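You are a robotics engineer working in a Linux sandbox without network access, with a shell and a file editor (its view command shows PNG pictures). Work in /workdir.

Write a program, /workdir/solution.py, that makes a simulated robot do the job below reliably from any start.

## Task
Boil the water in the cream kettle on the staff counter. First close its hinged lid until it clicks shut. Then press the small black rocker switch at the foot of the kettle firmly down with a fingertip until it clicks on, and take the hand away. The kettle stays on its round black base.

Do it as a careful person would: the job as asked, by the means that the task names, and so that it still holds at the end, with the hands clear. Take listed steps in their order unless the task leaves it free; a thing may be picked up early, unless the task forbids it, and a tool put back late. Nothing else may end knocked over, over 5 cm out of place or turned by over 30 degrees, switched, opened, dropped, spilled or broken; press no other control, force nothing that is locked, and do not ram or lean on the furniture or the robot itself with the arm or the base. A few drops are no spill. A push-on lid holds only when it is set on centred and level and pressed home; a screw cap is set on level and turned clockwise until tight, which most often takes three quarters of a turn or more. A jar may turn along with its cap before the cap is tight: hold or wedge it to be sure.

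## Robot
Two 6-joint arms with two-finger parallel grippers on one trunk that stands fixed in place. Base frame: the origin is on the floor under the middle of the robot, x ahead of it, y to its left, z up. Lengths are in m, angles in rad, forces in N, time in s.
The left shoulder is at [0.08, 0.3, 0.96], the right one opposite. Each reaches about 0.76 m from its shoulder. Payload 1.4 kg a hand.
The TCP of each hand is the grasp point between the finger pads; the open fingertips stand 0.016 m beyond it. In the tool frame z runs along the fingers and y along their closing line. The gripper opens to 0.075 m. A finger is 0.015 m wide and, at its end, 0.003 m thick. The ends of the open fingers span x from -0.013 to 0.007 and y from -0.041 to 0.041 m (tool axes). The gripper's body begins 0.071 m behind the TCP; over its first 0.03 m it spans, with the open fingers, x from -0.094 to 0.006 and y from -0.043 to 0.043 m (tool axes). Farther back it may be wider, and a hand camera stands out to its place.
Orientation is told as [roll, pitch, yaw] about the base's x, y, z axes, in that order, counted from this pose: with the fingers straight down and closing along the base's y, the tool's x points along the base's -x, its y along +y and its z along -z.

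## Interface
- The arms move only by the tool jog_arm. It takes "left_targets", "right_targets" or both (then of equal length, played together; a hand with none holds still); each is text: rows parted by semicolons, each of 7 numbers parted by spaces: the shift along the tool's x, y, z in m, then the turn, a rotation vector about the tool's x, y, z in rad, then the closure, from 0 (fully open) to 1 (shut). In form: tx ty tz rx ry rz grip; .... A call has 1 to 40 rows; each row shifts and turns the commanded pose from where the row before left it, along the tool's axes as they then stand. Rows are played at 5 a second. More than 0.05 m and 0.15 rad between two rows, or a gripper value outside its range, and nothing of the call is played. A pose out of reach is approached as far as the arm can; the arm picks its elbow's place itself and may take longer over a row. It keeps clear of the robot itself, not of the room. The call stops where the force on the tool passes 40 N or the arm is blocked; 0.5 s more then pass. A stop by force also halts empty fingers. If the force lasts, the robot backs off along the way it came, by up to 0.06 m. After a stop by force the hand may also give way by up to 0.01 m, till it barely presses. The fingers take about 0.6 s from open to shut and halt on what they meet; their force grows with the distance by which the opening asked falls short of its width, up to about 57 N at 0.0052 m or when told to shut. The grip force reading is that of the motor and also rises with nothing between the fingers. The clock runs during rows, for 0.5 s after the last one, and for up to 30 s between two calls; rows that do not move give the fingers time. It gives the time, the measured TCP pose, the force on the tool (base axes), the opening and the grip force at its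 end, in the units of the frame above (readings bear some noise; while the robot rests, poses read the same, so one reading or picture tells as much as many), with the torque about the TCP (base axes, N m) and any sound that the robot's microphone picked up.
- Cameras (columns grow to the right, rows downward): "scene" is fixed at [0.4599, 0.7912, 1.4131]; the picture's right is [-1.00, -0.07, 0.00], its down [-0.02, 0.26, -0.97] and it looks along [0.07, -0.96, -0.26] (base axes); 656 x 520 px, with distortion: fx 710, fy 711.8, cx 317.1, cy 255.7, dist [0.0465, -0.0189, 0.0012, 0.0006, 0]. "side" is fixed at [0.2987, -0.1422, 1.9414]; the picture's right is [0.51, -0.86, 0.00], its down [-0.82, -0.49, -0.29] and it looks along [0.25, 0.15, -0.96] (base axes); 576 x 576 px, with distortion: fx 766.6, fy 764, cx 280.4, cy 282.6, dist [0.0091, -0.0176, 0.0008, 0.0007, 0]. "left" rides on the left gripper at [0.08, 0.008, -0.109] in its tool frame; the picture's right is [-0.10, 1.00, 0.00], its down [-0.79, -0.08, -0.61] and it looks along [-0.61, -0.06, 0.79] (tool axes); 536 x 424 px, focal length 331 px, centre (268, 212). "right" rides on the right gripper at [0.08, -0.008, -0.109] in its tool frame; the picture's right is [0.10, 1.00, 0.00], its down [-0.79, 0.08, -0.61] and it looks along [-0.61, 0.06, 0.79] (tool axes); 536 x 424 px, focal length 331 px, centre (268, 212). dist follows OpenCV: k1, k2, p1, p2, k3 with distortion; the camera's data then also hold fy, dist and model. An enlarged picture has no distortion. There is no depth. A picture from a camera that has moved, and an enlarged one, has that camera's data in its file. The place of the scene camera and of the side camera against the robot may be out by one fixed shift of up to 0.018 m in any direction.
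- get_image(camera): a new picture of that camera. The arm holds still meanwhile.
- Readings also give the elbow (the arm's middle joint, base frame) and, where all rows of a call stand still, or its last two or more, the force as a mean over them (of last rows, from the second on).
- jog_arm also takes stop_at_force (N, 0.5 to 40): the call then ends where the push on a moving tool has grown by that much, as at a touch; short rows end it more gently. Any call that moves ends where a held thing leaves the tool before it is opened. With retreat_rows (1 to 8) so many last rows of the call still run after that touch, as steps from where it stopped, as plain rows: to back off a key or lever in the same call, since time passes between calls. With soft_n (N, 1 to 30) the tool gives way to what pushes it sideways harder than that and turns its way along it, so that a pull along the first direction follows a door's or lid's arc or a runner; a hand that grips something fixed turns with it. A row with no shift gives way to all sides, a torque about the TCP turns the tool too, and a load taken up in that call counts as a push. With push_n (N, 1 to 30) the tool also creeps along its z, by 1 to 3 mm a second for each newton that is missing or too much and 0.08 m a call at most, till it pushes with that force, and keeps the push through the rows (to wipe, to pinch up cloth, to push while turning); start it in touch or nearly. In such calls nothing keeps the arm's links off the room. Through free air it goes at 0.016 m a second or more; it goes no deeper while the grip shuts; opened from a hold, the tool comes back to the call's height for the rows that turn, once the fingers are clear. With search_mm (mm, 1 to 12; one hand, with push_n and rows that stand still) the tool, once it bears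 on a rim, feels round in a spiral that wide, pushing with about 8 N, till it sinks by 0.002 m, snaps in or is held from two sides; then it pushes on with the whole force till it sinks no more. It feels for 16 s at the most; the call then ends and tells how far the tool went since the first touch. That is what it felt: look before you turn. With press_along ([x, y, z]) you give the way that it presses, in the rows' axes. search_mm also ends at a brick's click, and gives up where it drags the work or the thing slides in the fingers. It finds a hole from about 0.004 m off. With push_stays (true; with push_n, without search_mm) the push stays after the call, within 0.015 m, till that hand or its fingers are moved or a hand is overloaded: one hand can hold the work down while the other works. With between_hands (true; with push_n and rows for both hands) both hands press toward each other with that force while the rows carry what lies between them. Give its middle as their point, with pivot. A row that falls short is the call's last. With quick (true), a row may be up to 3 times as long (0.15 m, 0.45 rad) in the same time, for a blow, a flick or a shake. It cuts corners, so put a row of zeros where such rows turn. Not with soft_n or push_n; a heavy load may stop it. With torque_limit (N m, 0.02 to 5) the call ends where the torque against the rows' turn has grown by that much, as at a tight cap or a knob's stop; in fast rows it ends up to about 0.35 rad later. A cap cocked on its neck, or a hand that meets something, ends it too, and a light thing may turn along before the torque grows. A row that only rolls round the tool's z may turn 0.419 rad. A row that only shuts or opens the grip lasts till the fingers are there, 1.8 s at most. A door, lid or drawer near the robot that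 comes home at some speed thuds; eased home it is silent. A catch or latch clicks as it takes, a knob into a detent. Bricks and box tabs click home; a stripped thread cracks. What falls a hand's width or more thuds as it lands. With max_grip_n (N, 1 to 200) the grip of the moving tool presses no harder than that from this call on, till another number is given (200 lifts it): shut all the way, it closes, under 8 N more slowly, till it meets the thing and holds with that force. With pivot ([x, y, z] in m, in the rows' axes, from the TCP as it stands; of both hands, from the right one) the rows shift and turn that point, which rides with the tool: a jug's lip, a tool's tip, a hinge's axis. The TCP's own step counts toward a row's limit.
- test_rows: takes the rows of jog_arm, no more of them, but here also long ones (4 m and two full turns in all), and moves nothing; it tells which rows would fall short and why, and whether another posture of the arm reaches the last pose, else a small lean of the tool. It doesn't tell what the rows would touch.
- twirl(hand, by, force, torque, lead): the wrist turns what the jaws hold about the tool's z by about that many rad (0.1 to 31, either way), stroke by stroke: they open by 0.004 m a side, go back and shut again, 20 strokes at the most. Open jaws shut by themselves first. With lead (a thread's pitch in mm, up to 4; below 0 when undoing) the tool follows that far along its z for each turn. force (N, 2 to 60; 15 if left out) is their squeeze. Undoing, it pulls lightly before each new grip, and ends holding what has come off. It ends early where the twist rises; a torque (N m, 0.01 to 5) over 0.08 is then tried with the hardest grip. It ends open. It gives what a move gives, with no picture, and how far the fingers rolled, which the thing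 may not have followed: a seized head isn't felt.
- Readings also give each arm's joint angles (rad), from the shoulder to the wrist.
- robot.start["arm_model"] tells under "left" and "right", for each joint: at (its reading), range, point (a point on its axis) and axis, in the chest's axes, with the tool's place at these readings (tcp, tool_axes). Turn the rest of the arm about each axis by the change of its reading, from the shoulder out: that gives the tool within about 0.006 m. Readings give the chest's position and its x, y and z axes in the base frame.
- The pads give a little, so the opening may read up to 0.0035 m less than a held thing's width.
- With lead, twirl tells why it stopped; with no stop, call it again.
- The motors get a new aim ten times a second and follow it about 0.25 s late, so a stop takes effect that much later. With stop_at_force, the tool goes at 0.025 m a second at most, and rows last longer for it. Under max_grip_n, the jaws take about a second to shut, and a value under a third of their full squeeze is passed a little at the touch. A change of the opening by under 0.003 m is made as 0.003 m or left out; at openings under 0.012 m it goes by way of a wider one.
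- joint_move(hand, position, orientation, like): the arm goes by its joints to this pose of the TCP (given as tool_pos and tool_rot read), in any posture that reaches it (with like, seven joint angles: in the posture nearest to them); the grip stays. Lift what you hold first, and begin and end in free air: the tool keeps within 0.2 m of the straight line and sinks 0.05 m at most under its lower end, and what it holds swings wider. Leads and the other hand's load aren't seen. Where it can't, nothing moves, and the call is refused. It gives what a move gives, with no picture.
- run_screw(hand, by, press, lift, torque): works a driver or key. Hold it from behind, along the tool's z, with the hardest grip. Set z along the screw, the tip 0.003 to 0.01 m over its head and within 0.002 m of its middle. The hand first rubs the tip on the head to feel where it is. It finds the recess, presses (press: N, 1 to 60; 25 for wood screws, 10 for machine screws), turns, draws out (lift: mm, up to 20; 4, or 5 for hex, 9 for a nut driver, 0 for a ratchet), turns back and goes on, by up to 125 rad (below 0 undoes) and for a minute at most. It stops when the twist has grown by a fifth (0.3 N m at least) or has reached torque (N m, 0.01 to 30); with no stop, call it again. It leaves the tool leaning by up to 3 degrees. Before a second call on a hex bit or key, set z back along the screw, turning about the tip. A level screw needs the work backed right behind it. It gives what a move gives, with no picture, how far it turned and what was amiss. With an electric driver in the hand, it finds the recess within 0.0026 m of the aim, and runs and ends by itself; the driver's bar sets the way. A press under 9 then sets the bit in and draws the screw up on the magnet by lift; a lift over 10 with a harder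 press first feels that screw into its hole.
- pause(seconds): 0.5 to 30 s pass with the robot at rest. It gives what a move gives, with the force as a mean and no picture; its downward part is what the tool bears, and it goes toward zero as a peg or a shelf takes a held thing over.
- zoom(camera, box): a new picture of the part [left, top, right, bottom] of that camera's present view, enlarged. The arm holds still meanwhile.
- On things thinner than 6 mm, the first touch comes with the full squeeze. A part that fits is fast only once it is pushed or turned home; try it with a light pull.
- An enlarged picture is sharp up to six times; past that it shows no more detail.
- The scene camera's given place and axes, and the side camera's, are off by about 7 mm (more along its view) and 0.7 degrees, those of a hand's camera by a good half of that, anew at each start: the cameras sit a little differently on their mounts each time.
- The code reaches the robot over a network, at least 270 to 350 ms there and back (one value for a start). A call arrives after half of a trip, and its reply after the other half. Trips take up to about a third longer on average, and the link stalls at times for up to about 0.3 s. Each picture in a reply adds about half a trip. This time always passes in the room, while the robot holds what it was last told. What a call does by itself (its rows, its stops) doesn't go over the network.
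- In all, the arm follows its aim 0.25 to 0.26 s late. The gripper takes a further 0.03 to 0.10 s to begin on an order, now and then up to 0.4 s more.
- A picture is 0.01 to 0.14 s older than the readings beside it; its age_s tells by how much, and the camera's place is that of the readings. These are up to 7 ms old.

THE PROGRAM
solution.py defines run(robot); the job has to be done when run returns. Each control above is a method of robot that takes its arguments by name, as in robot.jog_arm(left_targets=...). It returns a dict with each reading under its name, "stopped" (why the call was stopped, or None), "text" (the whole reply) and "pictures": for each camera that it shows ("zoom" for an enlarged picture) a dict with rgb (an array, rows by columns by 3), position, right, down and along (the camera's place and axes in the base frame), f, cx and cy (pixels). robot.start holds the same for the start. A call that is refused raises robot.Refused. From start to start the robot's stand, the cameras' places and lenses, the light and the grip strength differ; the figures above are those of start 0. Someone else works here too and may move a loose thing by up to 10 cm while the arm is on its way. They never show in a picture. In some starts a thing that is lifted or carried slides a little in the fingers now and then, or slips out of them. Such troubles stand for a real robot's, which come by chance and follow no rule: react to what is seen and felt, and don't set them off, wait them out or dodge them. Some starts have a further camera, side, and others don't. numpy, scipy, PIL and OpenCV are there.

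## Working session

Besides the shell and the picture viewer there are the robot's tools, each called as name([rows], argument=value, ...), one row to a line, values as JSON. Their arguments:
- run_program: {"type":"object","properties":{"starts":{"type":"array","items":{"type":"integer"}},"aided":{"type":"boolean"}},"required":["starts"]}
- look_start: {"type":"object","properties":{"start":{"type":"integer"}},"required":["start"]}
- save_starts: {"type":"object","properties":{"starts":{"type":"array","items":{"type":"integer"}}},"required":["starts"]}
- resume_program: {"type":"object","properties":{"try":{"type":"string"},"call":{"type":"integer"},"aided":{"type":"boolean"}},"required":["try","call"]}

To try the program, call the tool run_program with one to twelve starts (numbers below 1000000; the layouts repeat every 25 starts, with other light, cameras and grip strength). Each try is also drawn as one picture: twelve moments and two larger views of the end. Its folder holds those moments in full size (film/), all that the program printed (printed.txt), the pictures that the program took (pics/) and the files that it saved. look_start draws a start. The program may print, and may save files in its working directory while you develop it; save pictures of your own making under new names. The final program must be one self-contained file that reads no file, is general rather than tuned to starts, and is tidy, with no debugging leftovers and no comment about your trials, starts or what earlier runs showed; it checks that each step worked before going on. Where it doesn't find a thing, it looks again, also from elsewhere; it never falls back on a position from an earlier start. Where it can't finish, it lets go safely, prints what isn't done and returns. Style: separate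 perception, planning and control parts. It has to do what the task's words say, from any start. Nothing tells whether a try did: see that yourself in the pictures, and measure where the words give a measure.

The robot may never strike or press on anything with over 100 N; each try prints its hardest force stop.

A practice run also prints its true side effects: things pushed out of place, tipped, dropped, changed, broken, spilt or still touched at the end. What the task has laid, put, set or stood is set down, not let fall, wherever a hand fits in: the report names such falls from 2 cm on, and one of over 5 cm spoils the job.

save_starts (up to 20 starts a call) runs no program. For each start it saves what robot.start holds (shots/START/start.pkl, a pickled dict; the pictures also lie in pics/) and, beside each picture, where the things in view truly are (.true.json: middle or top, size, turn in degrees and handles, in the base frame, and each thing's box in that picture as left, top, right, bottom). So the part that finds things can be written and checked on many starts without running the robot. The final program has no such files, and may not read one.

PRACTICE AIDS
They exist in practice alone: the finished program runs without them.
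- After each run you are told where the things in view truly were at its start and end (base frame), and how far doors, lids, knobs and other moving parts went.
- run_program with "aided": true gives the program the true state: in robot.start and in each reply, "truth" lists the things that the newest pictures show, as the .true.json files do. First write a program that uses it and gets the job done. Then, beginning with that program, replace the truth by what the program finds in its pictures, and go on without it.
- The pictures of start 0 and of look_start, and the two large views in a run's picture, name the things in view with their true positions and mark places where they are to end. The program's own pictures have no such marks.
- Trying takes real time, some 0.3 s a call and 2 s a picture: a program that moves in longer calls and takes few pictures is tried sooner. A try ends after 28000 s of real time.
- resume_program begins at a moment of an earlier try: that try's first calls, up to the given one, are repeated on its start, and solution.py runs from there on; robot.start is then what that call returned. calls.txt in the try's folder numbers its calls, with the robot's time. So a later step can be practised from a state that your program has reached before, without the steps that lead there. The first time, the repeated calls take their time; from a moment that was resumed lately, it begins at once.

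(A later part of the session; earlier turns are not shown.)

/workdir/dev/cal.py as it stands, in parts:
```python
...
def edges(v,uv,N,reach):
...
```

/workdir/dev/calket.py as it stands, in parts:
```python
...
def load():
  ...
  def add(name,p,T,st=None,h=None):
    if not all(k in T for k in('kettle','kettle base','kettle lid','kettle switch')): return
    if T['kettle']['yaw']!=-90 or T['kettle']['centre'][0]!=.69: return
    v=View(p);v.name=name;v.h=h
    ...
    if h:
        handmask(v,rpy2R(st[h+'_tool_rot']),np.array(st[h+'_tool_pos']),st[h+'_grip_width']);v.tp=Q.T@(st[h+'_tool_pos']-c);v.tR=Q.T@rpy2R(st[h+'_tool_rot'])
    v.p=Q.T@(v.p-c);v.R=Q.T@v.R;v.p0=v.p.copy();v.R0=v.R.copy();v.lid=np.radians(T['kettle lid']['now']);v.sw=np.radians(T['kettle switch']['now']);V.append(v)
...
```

View /workdir/pics/sc.png

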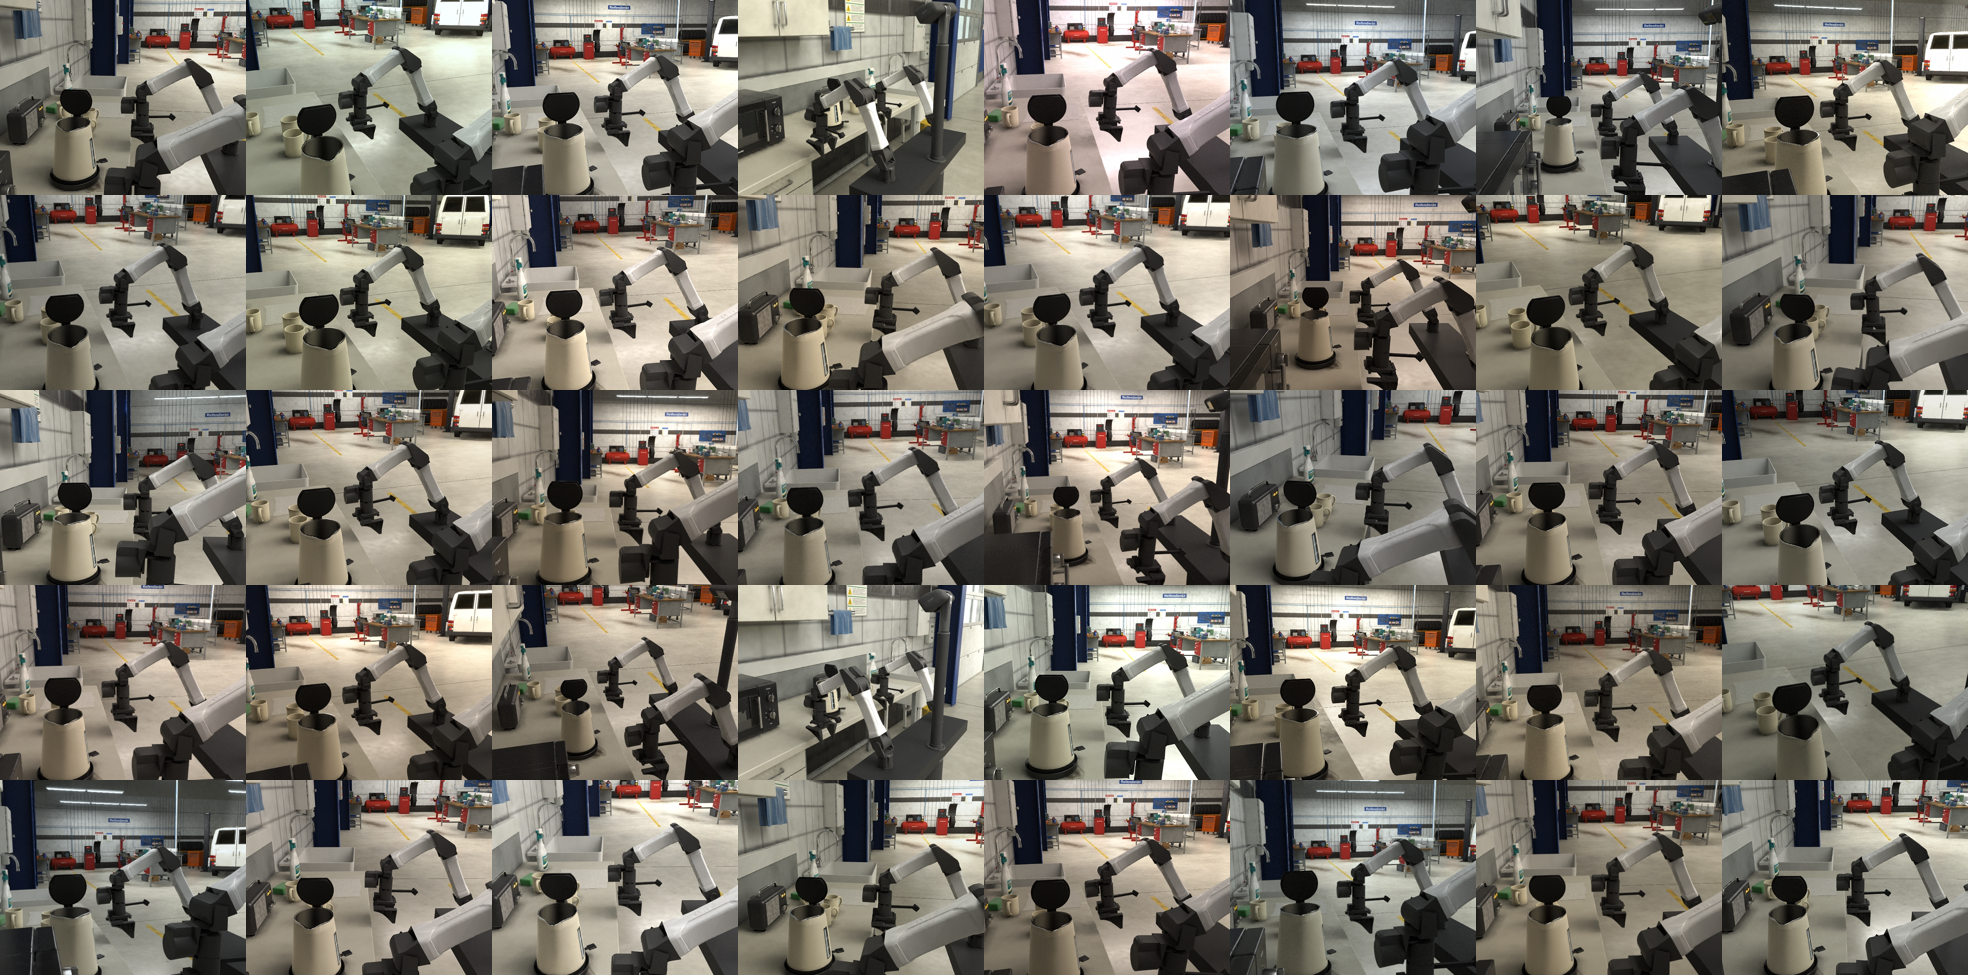

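```bash
cd /workdir && rm dev/ket.pkl && mkdir -p src && cat > src/1_shapes.py <<'E'
"""Shut the hinged lid of a kettle until it latches, then press its rocker switch on.

Perception fits the outline of a kettle model to the pictures, planning chooses a hand and a
way of pointing it that the arm can reach, and control moves the fingertip and presses with it.
Lengths are in m, angles in rad, forces in N.
"""
from collections import namedtuple
from itertools import product

import cv2
import numpy as np
from scipy.ndimage import map_coordinates
from scipy.spatial.transform import Rotation

# ----------------------------------------------------------------------------------------------
# Geometry
# ----------------------------------------------------------------------------------------------

DEG = np.pi / 180
UP = np.array([0.0, 0.0, 1.0])


class Pose(namedtuple("Pose", "position axes")):
    """A frame, given by its origin and by its axes as columns."""

    def carry(self, points):
        return np.asarray(points) @ self.axes.T + self.position

    def local(self, points):
        return (np.asarray(points) - self.position) @ self.axes

    def then(self, position, axes):
        return Pose(self.carry(position), self.axes @ axes)


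def rotation(vector):
    return cv2.Rodrigues(np.asarray(vector, float))[0]


def rotation_vector(matrix):
    return Rotation.from_matrix(matrix).as_rotvec()


def heading(azimuth):
    return np.array([np.cos(azimuth), np.sin(azimuth), 0.0])


def wrapped(angle):
    return (angle + np.pi) % (2 * np.pi) - np.pi


def revolved(profile, sides=48):
    """Corners of the solid that a list of (radius, height) sweeps about the z axis."""
    angles = np.linspace(0, 2 * np.pi, sides, endpoint=False)
    return np.array([r * heading(a) + z * UP for r, z in profile for a in angles])


def box(xs, half_width, zs):
    return np.array(list(product(xs, (-half_width, half_width), zs)))


# ----------------------------------------------------------------------------------------------
# Shapes of the kettle and of the hand
# ----------------------------------------------------------------------------------------------

LIGHT, DARK, SHINY = range(3)
BODY, LID, SWITCH = range(3)

# The body's frame lies on the counter under the kettle's axis, with x toward the spout.
# The frames of the lid and of the switch lie in their hinges, with x toward their free ends.
BASE_RADIUS = 0.088
WALL_HEIGHTS, WALL_RADII = (0.0323, 0.212), (0.0784, 0.0592)
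LID_HINGE = np.array([-0.062, 0.0, 0.215])
LID_TOP = 0.007
SWITCH_AZIMUTH = 120 * DEG
SWITCH_HINGE = 0.0726 * heading(SWITCH_AZIMUTH) + 0.038 * UP
PADDLE_MIDDLE = np.array([0.038, 0.0, 0.004])

# Places in the tool's frame.
HANDS = ("right", "left")
FINGERS_DOWN = np.diag([-1.0, 1.0, -1.0])
FINGERTIP = np.array([0.005, 0.0, 0.016])
WRIST = np.array([0.0, 0.0, -0.17])
FINGER_SECTIONS = (  # z, x of the front, x of the back, thickness at the front
    (0.016, 0.0053, -0.0046, 0.0027),
    (0.008, 0.007, -0.013, 0.0032),
    (-0.008, 0.007, -0.0242, 0.0052),
    (-0.032, 0.007, -0.039, 0.0147),
    (-0.056, 0.007, -0.0453, 0.0243),
)
PALM = box((-0.06, 0.007), 0.06, (-0.09, -0.058))


class Part:
    """A convex solid. It covers the kettle's wall for an eye that has eye @ side > beyond."""

    def __init__(self, corners, link=BODY, shade=DARK, side=UP, beyond=np.inf):
        self.points = np.column_stack([corners, np.full(len(corners), link)])
        self.link, self.shade, self.side, self.beyond = link, shade, side, beyond


def wall_radius(height):
    return np.interp(height, WALL_HEIGHTS, WALL_RADII)


def round_parts():
    """The base, the foot and the rim, which look the same from all sides."""
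    return [
        Part(revolved([(BASE_RADIUS, 0.0), (BASE_RADIUS, 0.024)])),
        Part(revolved([(0.0765, 0.016), (0.0765, WALL_HEIGHTS[0])])),
        Part(revolved([(0.061, 0.208), (0.061, 0.213)]), shade=SHINY, beyond=-np.inf),
    ]


def side_parts():
    """The handle, the water gauge and the switch, which tell how the kettle is turned."""
    ball = 0.0111 * revolved([(np.sin(a), np.cos(a)) for a in np.linspace(0.2, 2.94, 8)], 16)
    bends = [(-0.07, 0, 0.1937), (-0.1035, 0, 0.1956), (-0.1206, 0, 0.1775),
             (-0.1259, 0, 0.082), (-0.1146, 0, 0.0642), (-0.083, 0, 0.0532)]
    handle = [np.vstack([ball + a, ball + b]) for a, b in zip(bends, bends[1:])]
    gauge = [(wall_radius(z) + 0.001) * heading(a) + z * UP
             for z in (0.0502, 0.1592) for a in (1.185, 1.36, 1.53)]
    switch = [box((0.0044, 0.0314), 0.0055, (-0.0025, 0.0025)),
              box((0.0238, 0.0521), 0.0124, (-0.0023, 0.002))]
    return ([Part(piece, side=heading(np.pi), beyond=0.07) for piece in handle]
            + [Part(gauge, side=heading(1.36), beyond=0.1)]
            + [Part(piece, SWITCH, side=heading(SWITCH_AZIMUTH), beyond=0.07) for piece in switch])


def lid_parts():
    """The lid, which is cut straight toward the spout, and its knob."""
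    plate = revolved([(0.0524, 0.2076), (0.0582, 0.2116), (0.0582, 0.2169), (0.03, 0.2218)])
    plate[:, 0] = np.minimum(plate[:, 0], np.where(plate[:, 2] < 0.21, 0.038, 0.0419))
    stem = revolved([(0.005, 0.221), (0.005, 0.2322)], 16) + [0.0129, 0, 0]
    cap = revolved([(0.0103, 0.2322), (0.0123, 0.2362), (0.0103, 0.2403)], 16) + [0.0129, 0, 0]
    return [Part(piece - LID_HINGE, LID, beyond=WALL_HEIGHTS[1]) for piece in (plate, stem, cap)]


def finger_parts(opening):
    def section(sign, z, front, back, thickness):
        corners = ((front, 0), (front, thickness), (back, 0), (back, 0.002))
        return [(x, sign * (opening / 2 + y), z) for x, y in corners]

    return [Part(section(sign, *a) + section(sign, *b))
            for sign in (-1, 1) for a, b in zip(FINGER_SECTIONS, FINGER_SECTIONS[1:])]


WALL = Part(revolved(zip(WALL_RADII, WALL_HEIGHTS)), shade=LIGHT)
ROUND_KETTLE = round_parts()
LIDLESS_KETTLE = ROUND_KETTLE + side_parts()
WHOLE_KETTLE = LIDLESS_KETTLE + lid_parts()


class Kettle:
    """The kettle's frames for given x, y, z, yaw, angle of the lid and angle of the switch."""

    def __init__(self, values):
        self.yaw, self.lid_angle, switch_angle = values[3:6]
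        self.body = Pose(np.array(values[:3]), rotation(self.yaw * UP))
        self.lid = self.lid_at(self.lid_angle)
        self.switch = self.body.then(
            SWITCH_HINGE, rotation(SWITCH_AZIMUTH * UP) @ rotation([0, switch_angle, 0]))

    def lid_at(self, angle):
        return self.body.then(LID_HINGE, rotation([0, -angle, 0]))

    def place(self, points):
        """Where rows of (x, y, z, link) lie in the base frame."""
        placed = [frame.carry(points[:, :3]) for frame in (self.body, self.lid, self.switch)]
        return np.choose(np.rint(points[:, 3:]).astype(int), placed)


E
cat > src/2_perception.py <<'E'
# ----------------------------------------------------------------------------------------------
# Perception
# ----------------------------------------------------------------------------------------------

# The estimated state holds the six values of a Kettle and, for each hand, its bend: the turn
# about the wrist by which the true hand differs from the one that the motors report.
YAW, LID_ANGLE = 3, 4
BENDS = {"right": slice(6, 9), "left": slice(9, 12)}
FIRST_SPREAD = np.array([0.04, 0.04, 0.04, 20 * DEG, 10 * DEG, 8 * DEG] + [3 * DEG] * 6)
DRIFT = np.array([0.003, 0.003, 0.003, 1 * DEG, 2 * DEG, 6 * DEG] + [1 * DEG] * 6)
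MOUNT_SPREAD = 0.005
COARSE_REACHES = (0.012, 0.008, 0.005)
FINE_REACHES = (0.007, 0.005, 0.003, 0.003)

Hand = namedtuple("Hand", "name tool opening")


class Fit(namedtuple("Fit", "state covariance hits count")):
    """An estimate, and how many of the outline's samples met an edge in the picture."""

    @property
    def evidence(self):
        return 2 * self.hits - self.count

    def holds(self, share, hits):
        return self.hits >= max(hits, share * self.count)


def sample(image, pixels, order=0):
    return map_coordinates(image, [pixels[..., 1], pixels[..., 0]], order=order, mode="nearest")


class View:
    """An undistorted picture, its camera, and the pixels that the camera's own hand leaves free."""

    def __init__(self, picture, hand=None, mount_shift=None):
        self.focal = np.array([picture["f"], picture.get("fy", picture["f"])])
        self.centre = np.array([picture["cx"], picture["cy"]])
        self.rgb = np.ascontiguousarray(picture["rgb"])
        if picture.get("dist") is not None:
            matrix = np.vstack([np.column_stack([np.diag(self.focal), self.centre]), UP])
            self.rgb = cv2.undistort(self.rgb, matrix, np.array(picture["dist"]))
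        self.grey = cv2.GaussianBlur(self.rgb.astype(np.float32).mean(2), (0, 0), 0.8)
        self.camera = Pose(np.array(picture["position"]),
                           np.column_stack([picture[k] for k in ("right", "down", "along")]))
        self.hand = hand
        self.free = np.zeros(self.grey.shape, np.uint8)
        self.free[4:-4, 4:-4] = 1
        if mount_shift is not None:
            self.camera = Pose(self.camera.position + hand.tool.axes @ mount_shift, self.camera.axes)
            self._mask_hand()

    def _mask_hand(self):
        margin = int(0.04 * self.focal[0])
        for corners in [part.points[:, :3] for part in finger_parts(self.hand.opening)] + [PALM]:
            hull = cv2.convexHull(self.project(self.hand.tool.carry(corners)).astype(np.int32))
            cv2.fillConvexPoly(self.free, hull, 0)
            cv2.polylines(self.free, [hull], True, 0, margin)

    def bent_camera(self, state):
        if self.hand is None:
            return self.camera
        turn = rotation(self.hand.tool.axes @ state[BENDS[self.hand.name]])
        wrist = self.hand.tool.carry(WRIST)
        return Pose(wrist, turn).then(self.camera.position - wrist, self.camera.axes)

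    def project(self, points, camera=None):
        local = (camera or self.camera).local(points)
        return local[..., :2] / np.maximum(local[..., 2:], 0.02) * self.focal + self.centre


class KettleModel:
    """How some parts of the kettle appear in a view, as a function of the state."""

    def __init__(self, view, parts):
        self.view, self.parts = view, parts

    def pixels(self, state, points):
        return self.view.project(Kettle(state).place(points), self.view.bent_camera(state))

    def eye(self, state):
        return Kettle(state).body.local(self.view.bent_camera(state).position)

    def pixels_per_metre(self, state):
        eye = self.eye(state)
        distance = np.linalg.norm(eye - np.clip(eye[2], *WALL_HEIGHTS) * UP)
        return self.view.focal[0] / max(distance, 0.1)

    def back_to_front(self, state):
        eye = self.eye(state)
        front = [part for part in self.parts if eye @ part.side > part.beyond]
        return [part for part in self.parts if part not in front] + [WALL] + front


class FingerModel:
    """How the fingers appear in their own camera, as a function of its shift on the mount."""

    def __init__(self, view):
        self.view = view

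    def pixels(self, shift, points):
        return self.view.project(self.view.hand.tool.carry(points[:, :3] - shift))

    def pixels_per_metre(self, _):
        return self.view.focal[0] / 0.24

    def back_to_front(self, _):
        return finger_parts(self.view.hand.opening)


def trace_outline(model, state):
    """Points on the model's visible borders, their pixels, and normals from dark to light."""
    shades = np.full(model.view.grey.shape, LIGHT, np.uint8)
    parts = model.back_to_front(state)
    projected = np.split(model.pixels(state, np.vstack([part.points for part in parts])),
                         np.cumsum([len(part.points) for part in parts]))
    points, normals = [], []
    for part, corners in zip(parts, projected):
        starts = cv2.convexHull(corners.astype(np.float32), returnPoints=False)[:, 0]
        ends = np.roll(starts, -1)
        cv2.fillConvexPoly(shades, np.rint(corners[starts] * 16).astype(np.int32), part.shade, shift=4)
        sides = corners[ends] - corners[starts]
        lengths = np.linalg.norm(sides, axis=1) + 1e-9
        way = np.interp(np.arange(1, lengths.sum(), 4), np.r_[0, np.cumsum(lengths)],
                        np.arange(len(sides) + 1))
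        index = np.minimum(way.astype(int), len(sides) - 1)
        first, second = part.points[starts[index]], part.points[ends[index]]
        points.append(first + (way - index)[:, None] * (second - first))
        outward = sides[index, ::-1] * [1, -1] / lengths[index, None]
        normals.append(-outward if part.shade == LIGHT else outward)
    points, normals = np.vstack(points), np.vstack(normals)
    pixels = model.pixels(state, points)
    visible = sample(model.view.free, pixels) == 1
    for distance, shade in ((-1.5, DARK), (2, LIGHT), (4, LIGHT)):
        visible &= sample(shades, pixels + distance * normals) == shade
    return points[visible], pixels[visible], normals[visible]


def find_edges(view, pixels, normals, reach):
    """How far along each normal the picture steps from dark to light, and whether it does."""
    steps = np.arange(-reach - 2, reach + 2.01, 0.5)
    grey = sample(view.grey, pixels[:, None] + steps[:, None] * normals[:, None], order=1)
    contrast = (grey[:, 6:-2] - grey[:, 2:-6]) / (grey[:, 8:] + grey[:, :-8] + 20)
    steps = steps[4:-4]
    peak = np.argmax(contrast * np.exp(-0.5 * (steps / reach) ** 2), axis=1)
    around = np.clip(peak[:, None] + np.arange(-3, 4), 0, len(steps) - 1)
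    strength = np.maximum(np.take_along_axis(contrast, around, axis=1), 1e-3)
    return np.average(steps[around], axis=1, weights=strength ** 3), strength[:, 3] > 0.08


def find_shift(view, pixels, normals, pitch):
    """The shift in the picture, on a grid of that pitch, that lays the outline best on edges."""
    blurred = cv2.GaussianBlur(np.log(view.grey + 10), (0, 0), 0.7 * pitch)
    down, right = np.gradient(blurred * pitch)
    grid = np.array(list(product(range(-14, 15), repeat=2)))
    moved = pixels + pitch * grid[:, None]
    rise = sample(right, moved) * normals[:, 0] + sample(down, moved) * normals[:, 1]
    scores = (np.clip(rise, 0, 0.3) * sample(view.free, moved)).sum(1)
    return pitch * grid[np.argmax(scores * np.exp(-(grid ** 2).sum(1) / 800))]


def align(model, prior, covariance, reaches, start=None, slide=False):
    """Pull the model's outline onto the picture's edges, as a robust, iterated Kalman update.

    Each round looks for edges within one of the reaches; with slide, the first round shifts the
    outline as a whole instead.
    """
    state = np.array(prior if start is None else start, float)
    known = np.linalg.inv(covariance)
    scale = model.pixels_per_metre(state)
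    for reach in np.maximum(3.0, scale * np.array(reaches)):
        points, pixels, normals = trace_outline(model, state)
        if len(points) < 10:
            return Fit(state, covariance, 0, 0)
        if slide:
            offsets = normals @ find_shift(model.view, pixels, normals, max(2.0, 0.003 * scale))
            found, slide = np.ones(len(points), bool), False
        else:
            offsets, found = find_edges(model.view, pixels, normals, reach)
        slopes = np.column_stack([((model.pixels(state + nudge, points) - pixels) * normals).sum(1)
                                  for nudge in 1e-5 * np.eye(len(state))]) / 1e-5
        misses = offsets
        for softness in (2.0, 0.6, 0.6, 0.25, 0.25, 0.25):
            weighted = slopes.T * found / (1 + (misses / (softness * reach)) ** 2) ** 2 / reach ** 2
            information = known + weighted @ slopes
            step = np.linalg.solve(information, weighted @ offsets + known @ (prior - state))
            misses = offsets - slopes @ step
        state = state + step
    hits = found & (np.abs(misses) < max(1.5, 0.0015 * scale))
    return Fit(state, np.linalg.inv(information), int(hits.sum()), len(hits))


def scan(model, state, index, values, reach):
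    """Copies of the state with each value at that index, those best borne out by edges first."""
    reach = max(3.0, reach * model.pixels_per_metre(state))

    def evidence(guess):
        _, pixels, normals = trace_outline(model, guess)
        return (find_edges(model.view, pixels, normals, reach)[1] - 0.6).sum() if len(pixels) else 0

    guesses = np.tile(state, (len(values), 1))
    guesses[:, index] = values
    return sorted(guesses, key=evidence, reverse=True)


def likely_places(view, camera, count=4):
    """Places in front of the robot where the picture shows a light wall on a dark round base."""
    floor = np.mgrid[0.42:1.0:0.01, -0.55:0.55:0.01, 0:1].reshape(3, -1).T
    toward = (camera.position - floor) * [1, 1, 0]
    toward /= np.linalg.norm(toward, axis=1, keepdims=True) + 1e-9
    fan = np.stack([toward @ rotation(a * UP) for a in np.linspace(-1.2, 1.2, 7)], axis=1)
    brightness = np.where(view.free == 1, np.log(view.grey + 10), np.nan)
    heights = np.arange(0.72, 1.0, 0.012)
    rings = [(BASE_RADIUS, 0.006), (BASE_RADIUS, 0.02), (BASE_RADIUS + 0.014, -0.003)]
    rings += [(wall_radius(z), z) for z in (0.044, 0.09, 0.18)]
    scores = []
    for height in heights:
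        low, high, counter, *wall = [
            sample(brightness, view.project(floor[:, None] + r * fan + (height + z) * UP, camera))
            for r, z in rings]
        contrast = np.clip(np.array([counter, *wall]) - np.maximum(low, high), -0.3, 0.8) - 0.3
        scores.append(np.array([2, 2, 1, 1]) @ np.nansum(contrast, axis=2))
    places, scores = np.vstack([floor + height * UP for height in heights]), np.concatenate(scores)
    for _ in range(count):
        best = places[np.argmax(scores)]
        scores[np.linalg.norm(places - best, axis=1) < 0.06] = -np.inf
        yield best


def find_mount_shift(view):
    """The shift of a hand camera on its mount, from the outline of the open fingers."""
    view.free[int(0.68 * len(view.free)):] = 0
    fit = align(FingerModel(view), np.zeros(3), MOUNT_SPREAD ** 2 * np.eye(3),
                COARSE_REACHES + FINE_REACHES, slide=True)
    return fit.state if fit.holds(0.5, 60) else None


def lamp_glow(view, state):
    """By how many grey levels the bluest spot on the switch is bluer than the rest of it."""
    corners = Kettle(state).switch.carry(box((0.015, 0.052), 0.012, (-0.002, 0.008)))
    region = np.zeros_like(view.free)
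    pixels = view.project(corners, view.bent_camera(state)).astype(np.int32)
    cv2.fillConvexPoly(region, cv2.convexHull(pixels), 1)
    rgb = cv2.GaussianBlur(view.rgb.astype(np.float32), (0, 0), 1.5)
    blue = (rgb[..., 2] - rgb[..., 0])[(region & view.free) == 1]
    return blue.max() - np.percentile(blue, 60) if len(blue) else 0.0


class Tracker:
    """Keeps the estimate of the kettle and of the hands' bends from picture to picture."""

    def __init__(self):
        self.state = np.zeros(len(FIRST_SPREAD))
        self.covariance = np.diag(FIRST_SPREAD ** 2)

    @property
    def kettle(self):
        return Kettle(self.state)

    def fingertip(self, hand):
        """Where the true fingertip lies in the tool frame that the motors report."""
        return WRIST + rotation(self.state[BENDS[hand]]) @ (FINGERTIP - WRIST)

    def refine(self, view):
        """Update from a close view, in which the kettle should be as it was last seen."""
        fit = align(KettleModel(view, WHOLE_KETTLE), self.state, self._drifted(),
                    COARSE_REACHES[1:] + FINE_REACHES, slide=True)
        return self._accept(fit, share=0.5, hits=35)

    def follow(self, view):
        """Update from a whole view of the kettle, whose lid may now stand at any angle."""
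        return self._accept(self._fit_with_lid(view, self.state, self._drifted()))

    def search(self, view):
        """Find the kettle anywhere in the view, forgetting where it was."""
        covariance = np.diag(FIRST_SPREAD ** 2)
        covariance[6:, 6:] = self._drifted()[6:, 6:]
        fits = []
        for place in likely_places(view, view.bent_camera(self.state)):
            guess = np.r_[place, 0, 0, 0, self.state[6:]]
            guess[:3] = align(KettleModel(view, ROUND_KETTLE), guess,
                              np.diag(np.r_[FIRST_SPREAD[:6], 0.1 * DRIFT[6:]] ** 2),
                              COARSE_REACHES).state[:3]
            turned = scan(KettleModel(view, LIDLESS_KETTLE), guess, YAW,
                          np.arange(-180, 180, 10) * DEG, reach=0.01)
            fits += [self._fit_with_lid(view, state, covariance) for state in turned[:3]]
            if any(fit.holds(0.8, 150) for fit in fits):
                break
        return self._accept(max(fits, key=lambda fit: fit.evidence))

    def _drifted(self):
        return self.covariance + np.diag(DRIFT ** 2)

    @staticmethod
    def _fit_with_lid(view, prior, covariance):
        body = align(KettleModel(view, LIDLESS_KETTLE), prior, covariance,
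                     (0.008,) + COARSE_REACHES, slide=True)
        model = KettleModel(view, WHOLE_KETTLE)
        start = scan(model, body.state, LID_ANGLE, np.arange(1.5, 105, 5) * DEG, reach=0.005)[0]
        prior, covariance = prior.copy(), covariance.copy()
        prior[LID_ANGLE] = start[LID_ANGLE]
        covariance[LID_ANGLE, LID_ANGLE] += FIRST_SPREAD[LID_ANGLE] ** 2
        return align(model, prior, covariance, FINE_REACHES, start)

    def _accept(self, fit, share=0.65, hits=90):
        if fit.holds(share, hits):
            self.state, self.covariance = fit.state, fit.covariance
        return fit.holds(share, hits)


E
cat > dev/lib.py <<'E'
import sys,pickle,glob,time,json,types
import numpy as np, cv2
np.set_printoptions(precision=3,suppress=True,linewidth=200)
S=types.ModuleType('S')
exec(compile(''.join(open(f).read() for f in sorted(glob.glob('/workdir/src/[0-9]*.py'))),'S','exec'),S.__dict__)
def truth(r):
    t=r.get('truth') or []
    if isinstance(t,dict): t=t['things']
    return {x['name']:x for x in t}
def hand(r,h): return S.Hand(h,S.Pose(np.array(r[h+'_tool_pos']),S.Rotation.from_euler('xyz',r[h+'_tool_rot']).as_matrix()@S.FINGERS_DOWN),r[h+'_grip_width'])
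_a=S.Tracker._accept
def acc(self,fit,*a,**k):
    self.last=fit;return _a(self,fit,*a,**k)
S.Tracker._accept=acc
def fmt(f):
    s=f.state;return '%3d/%3d %.2f'%(f.hits,f.count,f.hits/max(1,f.count))+' %s %s R%s L%s'%(s[:3],np.degrees(s[3:6]).round(1),np.degrees(s[6:9]).round(1),np.degrees(s[9:]).round(1))
def draw(v,state,txt='',model=None):
    m=model or S.KettleModel(v,S.WHOLE_KETTLE);im=v.rgb.copy();im[v.free==0,2]=90
    _,px,n=S.trace_outline(m,state)
    if len(px):
        sc=m.pixels_per_metre(state);d,ok=S.find_edges(v,px,n,max(3,.003*sc))
        for (a,b),g in zip(px,ok&(abs(d)<max(1.5,.0015*sc))): cv2.circle(im,(int(a+.5),int(b+.5)),1,(0,255,0) if g else (255,0,0),-1)
    cv2.putText(im,txt,(5,im.shape[0]-8),0,.6,(255,255,0));return im
def mont(ims,f,nc=4,W=480,H=380):
    from PIL import Image
    M=Image.new('RGB',(nc*W,H*((len(ims)+nc-1)//nc)))
    for j,a in enumerate(ims):
        im=Image.fromarray(a);im.thumbnail((W,H));M.paste(im,(j%nc*W,j//nc*H))
    M.save(f)
E
cat > dev/t2.py <<'E'
from lib import *
ims=[]
for f in sorted(glob.glob('/workdir/runs/006*/log.pkl')):
    L=pickle.load(open(f,'rb'));n0=f.split('start')[1].split('/')[0]
    s=pickle.load(open(f'/workdir/shots/{n0}/start.pkl','rb'))
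    M={h:S.find_mount_shift(S.View(s['pictures'][h],hand(s,h))) for h in S.HANDS}
    print(f,M);T=S.Tracker();first=True
    for n,r in L:
        if 't' in r: st=r
        if n=='start': continue
        for c,p in r['pictures'].items():
            if c in S.HANDS:
                v=S.View(p,hand(st,c),M[c]);t=time.time()
                fn=T.search if first else T.follow if (c=='left' or n.startswith(('view ','away'))) else T.refine
                if n.startswith('over') and c=='right': T.state[4]=.05
                ok=fn(v);first=False
                print('%-12s %-5s %-6s %d %.1fs'%(n,c,fn.__name__,ok,time.time()-t),fmt(T.last),truth(r).get('kettle lid',{}).get('now'),'glow %.0f'%S.lamp_glow(v,T.state))
                if n0=='6': ims.append(draw(v,T.last.state,n))
mont(ims[:16],'/workdir/pics/a.png')
E
cd dev && python3 t2.py
```

```text
/workdir/runs/006_start1/log.pkl {'right': array([0.006, 0.002, 0.002]), 'left': array([-0.001, -0.002,  0.006])}
watch pic    left  search 1 0.8s 212/220 0.96 [0.684 0.039 0.863] [87.7 81.5 -0.7] R[0. 0. 0.] L[-0.1  1.7 -0. ] 81.8 glow 8
view pic     right follow 1 0.1s 197/210 0.94 [0.69  0.052 0.862] [90.2 90.7 -0.5] R[-0.1 -0.6  0.2] L[-1.2  1.8 -2. ] 81.8 glow 4
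viewshut pic right refine 1 0.0s 181/185 0.98 [0.69  0.051 0.862] [90.4 90.6 -0.2] R[ 0.  -0.6  0.1] L[-1.1  1.8 -2. ] 81.8 glow 4
pre pic      right refine 1 0.0s 137/164 0.84 [0.692 0.051 0.863] [90.7 80.7 -0.2] R[-0.5 -0.7  0.2] L[-1.2  1.7 -2.1] 81.8 glow 0
behind pic   right refine 1 0.0s 163/205 0.80 [0.692 0.051 0.863] [90.8 80.7 -0.2] R[-0.3 -0.7  0.3] L[-1.2  1.7 -2.1] 81.8 glow 0
over pic     right refine 1 0.1s 217/293 0.74 [0.69  0.053 0.862] [91.3  2.9 -0.2] R[ 0.6 -1.2  0.2] L[-1.2  1.7 -2.2] 81.4 glow 0
over pic     left  follow 1 0.1s 185/232 0.80 [0.691 0.054 0.863] [90.4 89.7 -1.1] R[ 0.7 -1.3  0.2] L[-1.1  1.7 -1.4] 81.4 glow 6
liddown pic  left  follow 1 0.1s 183/226 0.81 [0.691 0.054 0.863] [90.8 62.5 -1.1] R[ 0.7 -1.3  0.2] L[-1.2  1.9 -1. ] 81.8 glow 6
up pic       right refine 0 0.0s   0/  0 0.00 [0.691 0.054 0.863] [90.8 62.5 -1.1] R[ 0.7 -1.3  0.2] L[-1.2  1.9 -1. ] 81.8 glow 0
up pic       left  follow 1 0.1s 197/226 0.87 [0.69  0.054 0.863] [91.  79.8 -1.3] R[ 0.7 -1.3  0.2] L[-1.2  1.9 -1. ] 81.8 glow 7
presw pic    right refine 1 0.0s 148/176 0.84 [0.694 0.057 0.864] [92.3 81.6 -1.1] R[-1.  -0.7  0.5] L[-1.4  1.7 -1.5] 81.8 glow 0
presw pic    left  follow 1 0.1s 203/230 0.88 [0.693 0.058 0.864] [91.9 82.4 -1.1] R[-1.2 -0.7  0.5] L[-1.5  1.7 -1.8] 81.8 glow 7
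hover pic    right refine 1 0.0s 201/223 0.90 [0.694 0.057 0.864] [92.6 82.9 -1. ] R[-1.4 -0.8  0.7] L[-1.5  1.6 -1.9] 81.8 glow 0
touch pic    right refine 1 0.0s 215/234 0.92 [0.695 0.057 0.864] [93.1 82.4 -1. ] R[-1.2 -0.9  0.7] L[-1.5  1.6 -1.9] 81.8 glow 0
swdown pic   left  follow 1 0.1s 198/226 0.88 [0.694 0.059 0.865] [92.4 72.5 -1. ] R[-1.4 -1.   0.6] L[-1.4  1.6 -2.2] 81.8 glow 6
lifted pic   right refine 1 0.0s 204/227 0.90 [0.695 0.058 0.866] [93.  81.8 -1. ] R[-1.6 -1.   0.5] L[-1.3  1.5 -2.2] 81.8 glow 0
away pic     right follow 1 0.1s 173/181 0.96 [0.695 0.057 0.866] [92.7 82.1 -0.9] R[-0.3 -1.   0.5] L[-1.3  1.4 -2.1] 81.8 glow 0
away pic     left  follow 1 0.1s 201/229 0.88 [0.695 0.059 0.866] [92.2 90.4 -0.9] R[-0.5 -1.   0.5] L[-1.6  1.4 -2. ] 81.8 glow 7
/workdir/runs/006_start2/log.pkl {'right': array([0.001, 0.005, 0.006]), 'left': array([-0.007, -0.002, -0.   ])}
watch pic    left  search 1 0.8s 229/233 0.98 [0.692 0.007 0.866] [90.9  1.5  0.2] R[0. 0. 0.] L[-2.2  0.6  1.7] 81.8 glow 2
view pic     right follow 1 0.1s 248/266 0.93 [0.692 0.007 0.864] [90.9 81.5  1.4] R[-0.6 -1.9 -1.5] L[-2.2  0.8  1.7] 81.8 glow 4
viewshut pic right refine 1 0.0s 218/222 0.98 [0.691 0.007 0.863] [90.8 81.5  1.5] R[-0.5 -1.8 -1.5] L[-2.2  0.8  1.8] 81.8 glow 4
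pre pic      right refine 1 0.0s  91/126 0.72 [0.694 0.006 0.865] [91.2 81.2  1.7] R[-1.  -1.9 -1.4] L[-2.2  0.7  1.7] 81.8 glow 0
behind pic   right refine 1 0.0s 126/170 0.74 [0.693 0.007 0.864] [91.1 81.2  1.6] R[-1.  -2.1 -1.2] L[-2.2  0.7  1.7] 81.8 glow 0
over pic     right refine 1 0.1s 163/194 0.84 [0.695 0.006 0.864] [90.8  0.5  1.6] R[-1.1 -1.9 -1.3] L[-2.2  0.7  1.8] 2.8 glow 0
over pic     left  follow 1 0.1s 232/235 0.99 [0.694 0.008 0.865] [90.9  1.6  0.7] R[-1.3 -2.1 -1.3] L[-2.4  0.6  1.8] 2.8 glow 2
liddown pic  left  follow 1 0.1s 229/233 0.98 [0.694 0.008 0.865] [90.9  1.5  0.6] R[-1.4 -2.1 -1.3] L[-2.4  0.6  1.7] -0.0 glow 1
up pic       right refine 1 0.1s 148/170 0.87 [0.695 0.006 0.865] [91.4 -0.6  0.6] R[-2.  -2.4 -1.2] L[-2.4  0.5  1.7] -0.0 glow 0
up pic       left  follow 1 0.1s 230/234 0.98 [0.695 0.007 0.866] [91.1  1.7  0.6] R[-2.2 -2.5 -1.2] L[-2.4  0.4  1.6] -0.0 glow 2
presw pic    right refine 1 0.0s 267/280 0.95 [0.693 0.006 0.866] [90.7  1.4  1.5] R[-1.  -2.3 -1.7] L[-2.3  0.5  1.8] -0.0 glow 9
presw pic    left  follow 1 0.1s 230/233 0.99 [0.693 0.007 0.866] [90.8  1.5  0.9] R[-1.  -2.3 -1.8] L[-2.3  0.5  1.9] -0.0 glow 2
hover pic    right refine 1 0.0s 178/192 0.93 [0.693 0.006 0.865] [91.   1.5  2.4] R[-1.2 -2.5 -1.7] L[-2.3  0.6  1.9] -0.0 glow 7
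touch pic    right refine 1 0.0s 118/133 0.89 [0.692 0.005 0.865] [91.2  1.5  2.3] R[-1.2 -2.7 -1.5] L[-2.3  0.5  1.9] -0.0 glow 3
swdown pic   left  follow 1 0.1s 229/234 0.98 [0.693 0.006 0.865] [90.7  1.5  1. ] R[-1.2 -2.7 -1.5] L[-2.2  0.6  2. ] -0.0 glow 2
lifted pic   right refine 1 0.0s 137/145 0.94 [0.692 0.005 0.866] [90.9  1.5  2.9] R[-1.3 -2.4 -1.5] L[-2.1  0.6  2. ] -0.0 glow 4
away pic     right follow 1 0.1s 211/220 0.96 [0.693 0.005 0.865] [90.6  1.5  2.1] R[-0.4 -2.  -1.1] L[-2.1  0.6  2.1] -0.0 glow 4
away pic     left  follow 1 0.1s 230/233 0.99 [0.692 0.006 0.865] [90.6  1.5  1.1] R[-0.5 -2.  -1.2] L[-2.3  0.6  2. ] -0.0 glow 1
/workdir/runs/006_start3/log.pkl {'right': array([-0.001,  0.   ,  0.   ]), 'left': array([-0.004,  0.001,  0.001])}
watch pic    left  search 1 0.7s 259/267 0.97 [ 0.699 -0.052  0.858] [89.3 80.   0.5] R[0. 0. 0.] L[ 1.4 -4.2 -1.1] 81.8 glow 5
view pic     right follow 1 0.1s 205/210 0.98 [ 0.696 -0.059  0.86 ] [88.4 83.1  0.3] R[ 1.3 -0.7 -0.6] L[ 2.  -4.4 -0.2] 81.8 glow 9
viewshut pic right refine 1 0.0s 227/231 0.98 [ 0.695 -0.061  0.86 ] [88.5 82.6  0.1] R[ 1.5 -0.7 -0.6] L[ 2.1 -4.3 -0.1] 81.8 glow 7
pre pic      right refine 1 0.0s  82/110 0.75 [ 0.698 -0.058  0.863] [89.5 81.6  0.6] R[ 1.5 -0.8 -1.1] L[ 1.9 -4.5 -0.5] 81.8 glow 0
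behind pic   right refine 1 0.0s 132/141 0.94 [ 0.697 -0.055  0.862] [89.6 81.4  0.6] R[ 1.8 -0.8 -1.3] L[ 1.8 -4.4 -0.6] 81.8 glow 0
over pic     right refine 1 0.0s 123/141 0.87 [ 0.696 -0.054  0.863] [89.6  3.1  0.6] R[ 1.8 -0.9 -1.3] L[ 1.8 -4.4 -0.7] 2.9 glow 0
over pic     left  follow 1 0.1s 262/280 0.94 [ 0.698 -0.056  0.862] [88.8  2.2  0.6] R[ 2.3 -0.9 -1.2] L[ 1.8 -4.6 -0.7] 2.9 glow 5
liddown pic  left  follow 1 0.1s 259/308 0.84 [ 0.699 -0.057  0.862] [88.7 -0.4  0.6] R[ 2.4 -0.9 -1.1] L[ 1.7 -4.7 -0.6] -0.0 glow 5
up pic       right refine 1 0.0s 134/150 0.89 [ 0.698 -0.058  0.863] [88.3 -0.4  0.6] R[ 1.9 -0.6 -2. ] L[ 1.9 -4.7 -0.4] -0.0 glow 0
up pic       left  follow 1 0.1s 268/300 0.89 [ 0.699 -0.06   0.863] [88.3 -0.1  0.5] R[ 2.2 -0.6 -1.9] L[ 1.9 -4.8 -0.3] -0.0 glow 5
presw pic    right refine 1 0.0s 277/293 0.95 [ 0.697 -0.06   0.862] [88.3 -0.2  0.3] R[ 1.7 -1.  -1.2] L[ 2.  -4.8 -0.2] -0.0 glow 9
presw pic    left  follow 1 0.1s 277/297 0.93 [ 0.698 -0.061  0.862] [88.1 -0.1  0.5] R[ 1.8 -1.  -1.1] L[ 2.  -4.8 -0.1] -0.0 glow 5
hover pic    right refine 1 0.0s 236/256 0.92 [ 0.698 -0.061  0.862] [88.2 -0.1  1.8] R[ 1.9 -1.1 -0.8] L[ 2.1 -4.8 -0.1] -0.0 glow 10
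touch pic    right refine 1 0.0s 168/183 0.92 [ 0.698 -0.06   0.862] [88.2 -0.1  1.7] R[ 2.1 -1.  -0.6] L[ 2.1 -4.8 -0.1] -0.0 glow 2
swdown pic   left  follow 1 0.1s 276/296 0.93 [ 0.698 -0.061  0.862] [88.  -0.1  0.9] R[ 2.2 -1.  -0.5] L[ 2.  -4.7 -0. ] -0.0 glow 4
lifted pic   right refine 1 0.0s 191/213 0.90 [ 0.698 -0.061  0.862] [88.  -0.1  1.5] R[ 2.2 -0.9 -0.5] L[ 2.  -4.8  0. ] -0.0 glow 4
away pic     right follow 1 0.1s 222/228 0.97 [ 0.698 -0.061  0.863] [88.3  1.4  0.6] R[ 1.7 -1.  -0.6] L[ 2.  -4.8 -0. ] -0.0 glow 9
away pic     left  follow 1 0.1s 272/297 0.92 [ 0.698 -0.062  0.863] [88.  -0.   0.7] R[ 1.7 -1.  -0.5] L[ 2.1 -4.9  0. ] -0.0 glow 5
/workdir/runs/006_start4/log.pkl {'right': array([-0.   ,  0.002,  0.   ]), 'left': array([ 0.004, -0.001, -0.008])}
watch pic    left  search 1 0.7s 211/213 0.99 [0.692 0.042 0.859] [88.1 85.7 -1.1] R[0. 0. 0.] L[ 0.5 -1.1 -0.2] 81.8 glow 7
view pic     right follow 1 0.1s 211/223 0.95 [0.695 0.047 0.859] [89.6 90.1 -0.9] R[-0.1 -2.8  0.3] L[ 0.1 -1.1 -1. ] 81.8 glow 9
viewshut pic right refine 1 0.0s 189/190 0.99 [0.696 0.047 0.86 ] [90.1 89.7 -0.5] R[ 0.  -3.   0.1] L[ 0.  -1.2 -1.2] 81.8 glow 8
pre pic      right refine 1 0.0s 106/134 0.79 [0.699 0.049 0.863] [90.8 81.6 -0.3] R[-0.5 -3.8 -0.4] L[-0.2 -1.4 -1.5] 81.8 glow 0
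behind pic   right refine 1 0.0s 125/161 0.78 [0.699 0.05  0.861] [90.9 81.2 -0.4] R[-0.5 -3.9 -0.3] L[-0.2 -1.4 -1.6] 81.8 glow 0
over pic     right refine 1 0.0s 208/298 0.70 [0.695 0.052 0.862] [91.3  2.8 -0.4] R[ 0.  -4.5 -0.5] L[-0.2 -1.4 -1.7] 81.9 glow 0
over pic     left  follow 1 0.1s 177/216 0.82 [0.697 0.052 0.862] [90.2 36.5 -1.2] R[ 0.4 -4.5 -0.4] L[-0.  -1.3 -1.3] 81.9 glow 7
liddown pic  left  follow 1 0.1s 148/219 0.68 [0.698 0.05  0.862] [ 91.2 101.6   0. ] R[ 0.5 -4.5 -0.4] L[-0.1 -1.1 -0.6] 81.9 glow 30
up pic       right refine 1 0.0s 181/330 0.55 [0.7   0.051 0.859] [ 91.8 101.2   0.2] R[ 0.3 -4.2 -1. ] L[-0.2 -1.  -0.8] 81.8 glow 0
up pic       left  follow 1 0.1s 155/225 0.69 [0.7   0.051 0.859] [92.2  0.9  3.2] R[ 0.4 -4.2 -0.9] L[ 0.  -0.7 -0.2] 81.8 glow 21
presw pic    right refine 1 0.0s 160/221 0.72 [0.705 0.055 0.859] [93.2  1.4  1.2] R[-0.9 -2.8 -0.9] L[-0.2 -0.7 -0.7] 81.8 glow 31
presw pic    left  follow 1 0.1s 194/238 0.82 [0.705 0.054 0.859] [93.2  8.8  1.7] R[-0.8 -2.9 -0.9] L[-0.4 -1.  -0.8] 81.8 glow 25
hover pic    right refine 1 0.0s  85/110 0.77 [0.706 0.054 0.859] [93.5  8.9  3.9] R[-0.9 -2.7 -0.7] L[-0.4 -1.1 -0.9] 81.8 glow 24
touch pic    right refine 1 0.0s  76/ 97 0.78 [0.706 0.054 0.859] [93.8  8.9  3.5] R[-0.9 -2.9 -0.5] L[-0.4 -1.1 -0.9] 81.8 glow 14
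swdown pic   left  follow 1 0.1s 199/235 0.85 [0.706 0.054 0.859] [93.4 26.8 12.5] R[-0.9 -3.  -0.5] L[-0.2 -1.1 -1. ] 81.8 glow 22
lifted pic   right refine 1 0.0s 104/125 0.83 [0.707 0.054 0.86 ] [93.7 26.8 12.7] R[-0.8 -2.9 -0.4] L[-0.2 -1.2 -1.1] 81.8 glow 33
away pic     right follow 1 0.1s 162/191 0.85 [0.707 0.053 0.861] [94.2  1.6 14. ] R[-0.1 -3.2  0. ] L[-0.2 -1.3 -1.1] 81.8 glow 16
away pic     left  follow 1 0.1s 203/239 0.85 [0.707 0.054 0.861] [93.7 86.8 14.6] R[-0.1 -3.2  0.1] L[-0.2 -1.4 -1.2] 81.8 glow 20
/workdir/runs/006_start5/log.pkl {'right': array([-0.003, -0.001, -0.004]), 'left': array([ 0.001, -0.003, -0.006])}
watch pic    left  search 1 0.8s 234/247 0.95 [0.696 0.004 0.862] [91.7 11.   0. ] R[0. 0. 0.] L[ 0.7 -0.6 -0.6] 81.8 glow 3
view pic     right follow 1 0.1s 191/202 0.95 [ 0.691 -0.003  0.863] [90.3  1.1  0.8] R[2.1 1.4 4.1] L[ 1.4 -0.6  0.6] 81.8 glow 4
viewshut pic right refine 1 0.0s 171/176 0.97 [ 0.689 -0.005  0.863] [90.1  1.1  0.8] R[2.1 1.6 4.3] L[ 1.5 -0.5  0.8] 81.8 glow 3
pre pic      right refine 1 0.0s  65/117 0.56 [ 0.69  -0.008  0.864] [89.8  6.6  0.7] R[1.6 2.1 4.8] L[ 1.6 -0.5  1. ] 81.8 glow 0
behind pic   right refine 0 0.0s  51/125 0.41 [ 0.69  -0.008  0.863] [89.7  6.9  0.6] R[1.6 2.1 4.8] L[ 1.6 -0.5  1. ] 81.8 glow 0
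over pic     right refine 1 0.0s 196/227 0.86 [0.689 0.004 0.864] [90.   2.3  0.9] R[2.1 2.  4.7] L[ 1.4 -0.5  0.5] 2.9 glow 0
over pic     left  follow 1 0.1s 191/246 0.78 [0.689 0.002 0.862] [90.5 11.1  0.7] R[2.4 2.3 4.8] L[ 1.3 -0.2  1.3] 2.9 glow 1
liddown pic  left  follow 0 0.1s  85/237 0.36 [0.688 0.001 0.863] [91.5  1.4 -2.3] R[2.3 2.3 4.8] L[1.  0.1 1.2] 2.9 glow 2
up pic       right refine 0 0.0s   0/  0 0.00 [0.689 0.002 0.862] [90.5 11.1  0.7] R[2.4 2.3 4.8] L[ 1.3 -0.2  1.3] 2.9 glow 0
up pic       left  follow 0 0.1s 103/243 0.42 [0.691 0.004 0.862] [90.2 11.5  1. ] R[2.4 2.4 4.8] L[2.8 0.1 1.6] 2.9 glow 2
presw pic    right refine 0 0.0s  72/157 0.46 [0.691 0.002 0.862] [90.8 13.6  0.7] R[0.5 2.4 4.9] L[ 1.2 -0.3  1.2] 2.9 glow 0
presw pic    left  follow 0 0.1s 102/243 0.42 [0.691 0.004 0.862] [90.2  1.5  1.1] R[2.4 2.4 4.8] L[2.8 0.1 1.7] 2.9 glow 2
hover pic    right refine 1 0.0s 136/186 0.73 [0.692 0.001 0.863] [91.   3.9  0.7] R[0.3 2.3 3.9] L[ 1.2 -0.4  1.2] 2.9 glow 0
touch pic    right refine 1 0.0s 120/207 0.58 [0.694 0.002 0.862] [91.4  4.   0.7] R[0.2 2.2 4. ] L[ 1.2 -0.4  1.1] 2.9 glow 0
swdown pic   left  follow 1 0.1s 167/230 0.73 [ 0.695 -0.001  0.861] [95.   0.9  3.8] R[0.5 2.4 4.1] L[ 0.5 -0.1  3.4] 2.9 glow 1
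lifted pic   right refine 1 0.0s 159/205 0.78 [0.698 0.    0.863] [95.5  3.1  3.7] R[0.8 2.8 3.8] L[ 0.5 -0.3  3.1] 2.9 glow 0
away pic     right follow 1 0.1s 140/166 0.84 [ 0.699 -0.001  0.863] [95.9  1.9  3.5] R[1.9 2.  4.3] L[ 0.6 -0.5  3.1] 2.9 glow 0
away pic     left  follow 1 0.1s 200/231 0.87 [ 0.699 -0.003  0.862] [96.5  1.4  3.4] R[2.  2.1 4.2] L[ 1.  -0.5  2.4] 2.9 glow 2
/workdir/runs/006_start6/log.pkl {'right': None, 'left': array([0.002, 0.003, 0.001])}
watch pic    left  search 1 0.8s 251/265 0.95 [ 0.699 -0.042  0.86 ] [91.4 78.8  0.1] R[0. 0. 0.] L[-0.5 -2.6  0.4] 81.8 glow 2
view pic     right follow 1 0.1s 260/306 0.85 [ 0.689 -0.063  0.865] [88.3 82.6 -0. ] R[ 1.4 -1.1  1. ] L[ 1.4 -3.   3.3] 81.8 glow 4
viewshut pic right refine 1 0.0s 245/309 0.79 [ 0.688 -0.065  0.867] [88.2 82.5 -0.3] R[ 1.5 -1.   1. ] L[ 1.4 -3.   3.4] 81.8 glow 4
pre pic      right refine 1 0.0s  84/104 0.81 [ 0.69  -0.061  0.867] [89.2 82.6  0.2] R[ 1.7 -2.6  0.7] L[ 1.2 -3.2  3.1] 81.8 glow 0
behind pic   right refine 1 0.1s 134/154 0.87 [ 0.689 -0.057  0.864] [89.3 82.4  0.2] R[ 1.7 -3.1  0.4] L[ 1.1 -3.   2.9] 81.8 glow 0
over pic     right refine 1 0.1s 157/172 0.91 [ 0.688 -0.056  0.861] [89.3  3.5  0.1] R[ 1.6 -3.   0.7] L[ 1.1 -3.   2.9] 2.9 glow 0
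over pic     left  follow 1 0.1s 262/284 0.92 [ 0.69  -0.058  0.861] [88.5  2.4  0.2] R[ 2.1 -3.1  0.8] L[ 1.  -2.7  2.9] 2.9 glow 2
liddown pic  left  follow 1 0.1s 254/308 0.82 [ 0.691 -0.058  0.861] [88.4 -0.4  0.3] R[ 2.2 -3.1  0.8] L[ 0.9 -2.8  3. ] -0.0 glow 2
up pic       right refine 1 0.0s 143/159 0.90 [ 0.688 -0.061  0.861] [88.   0.7  0.2] R[ 1.9 -3.1  1. ] L[ 1.1 -2.7  3.3] -0.0 glow 0
up pic       left  follow 1 0.1s 265/306 0.87 [ 0.689 -0.061  0.861] [87.9 -0.3  0.3] R[ 2.1 -3.2  1. ] L[ 1.2 -2.7  3.5] -0.0 glow 3
presw pic    right refine 1 0.1s 318/412 0.77 [ 0.687 -0.064  0.864] [87.8 -0.7  0.6] R[ 1.7 -1.   0.3] L[ 1.3 -2.8  3.7] -0.0 glow 4
presw pic    left  follow 1 0.1s 271/308 0.88 [ 0.688 -0.065  0.863] [87.4 -0.3  0.3] R[ 1.8 -0.9  0.5] L[ 1.5 -3.   3.9] -0.0 glow 2
hover pic    right refine 1 0.1s 307/399 0.77 [ 0.687 -0.066  0.864] [87.5 -0.4  0.3] R[ 2.4 -0.7  0.9] L[ 1.6 -3.   4. ] -0.0 glow 3
touch pic    right refine 1 0.1s 287/382 0.75 [ 0.687 -0.066  0.863] [87.7 -0.4  2.9] R[ 2.5 -0.8  0.9] L[ 1.6 -3.   4. ] -0.0 glow 3
swdown pic   left  follow 1 0.1s 259/301 0.86 [ 0.688 -0.067  0.863] [87.1 -0.1  4.4] R[ 2.7 -0.8  1.1] L[ 1.6 -3.1  4.1] -0.0 glow 22
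lifted pic   right refine 1 0.1s 287/382 0.75 [ 0.688 -0.068  0.864] [87.2 -0.1  7.2] R[ 2.8 -0.4  1.3] L[ 1.7 -3.1  4.2] -0.0 glow 38
away pic     right follow 1 0.1s 248/301 0.82 [ 0.687 -0.068  0.866] [87.7 43.6 10. ] R[ 1.9 -0.8  1.3] L[ 1.7 -3.1  4.1] -0.0 glow 16
away pic     left  follow 1 0.1s 270/303 0.89 [ 0.688 -0.069  0.865] [87.  -0.1 13.9] R[ 2.  -0.8  1.6] L[ 1.8 -3.4  4.3] -0.0 glow 19
```

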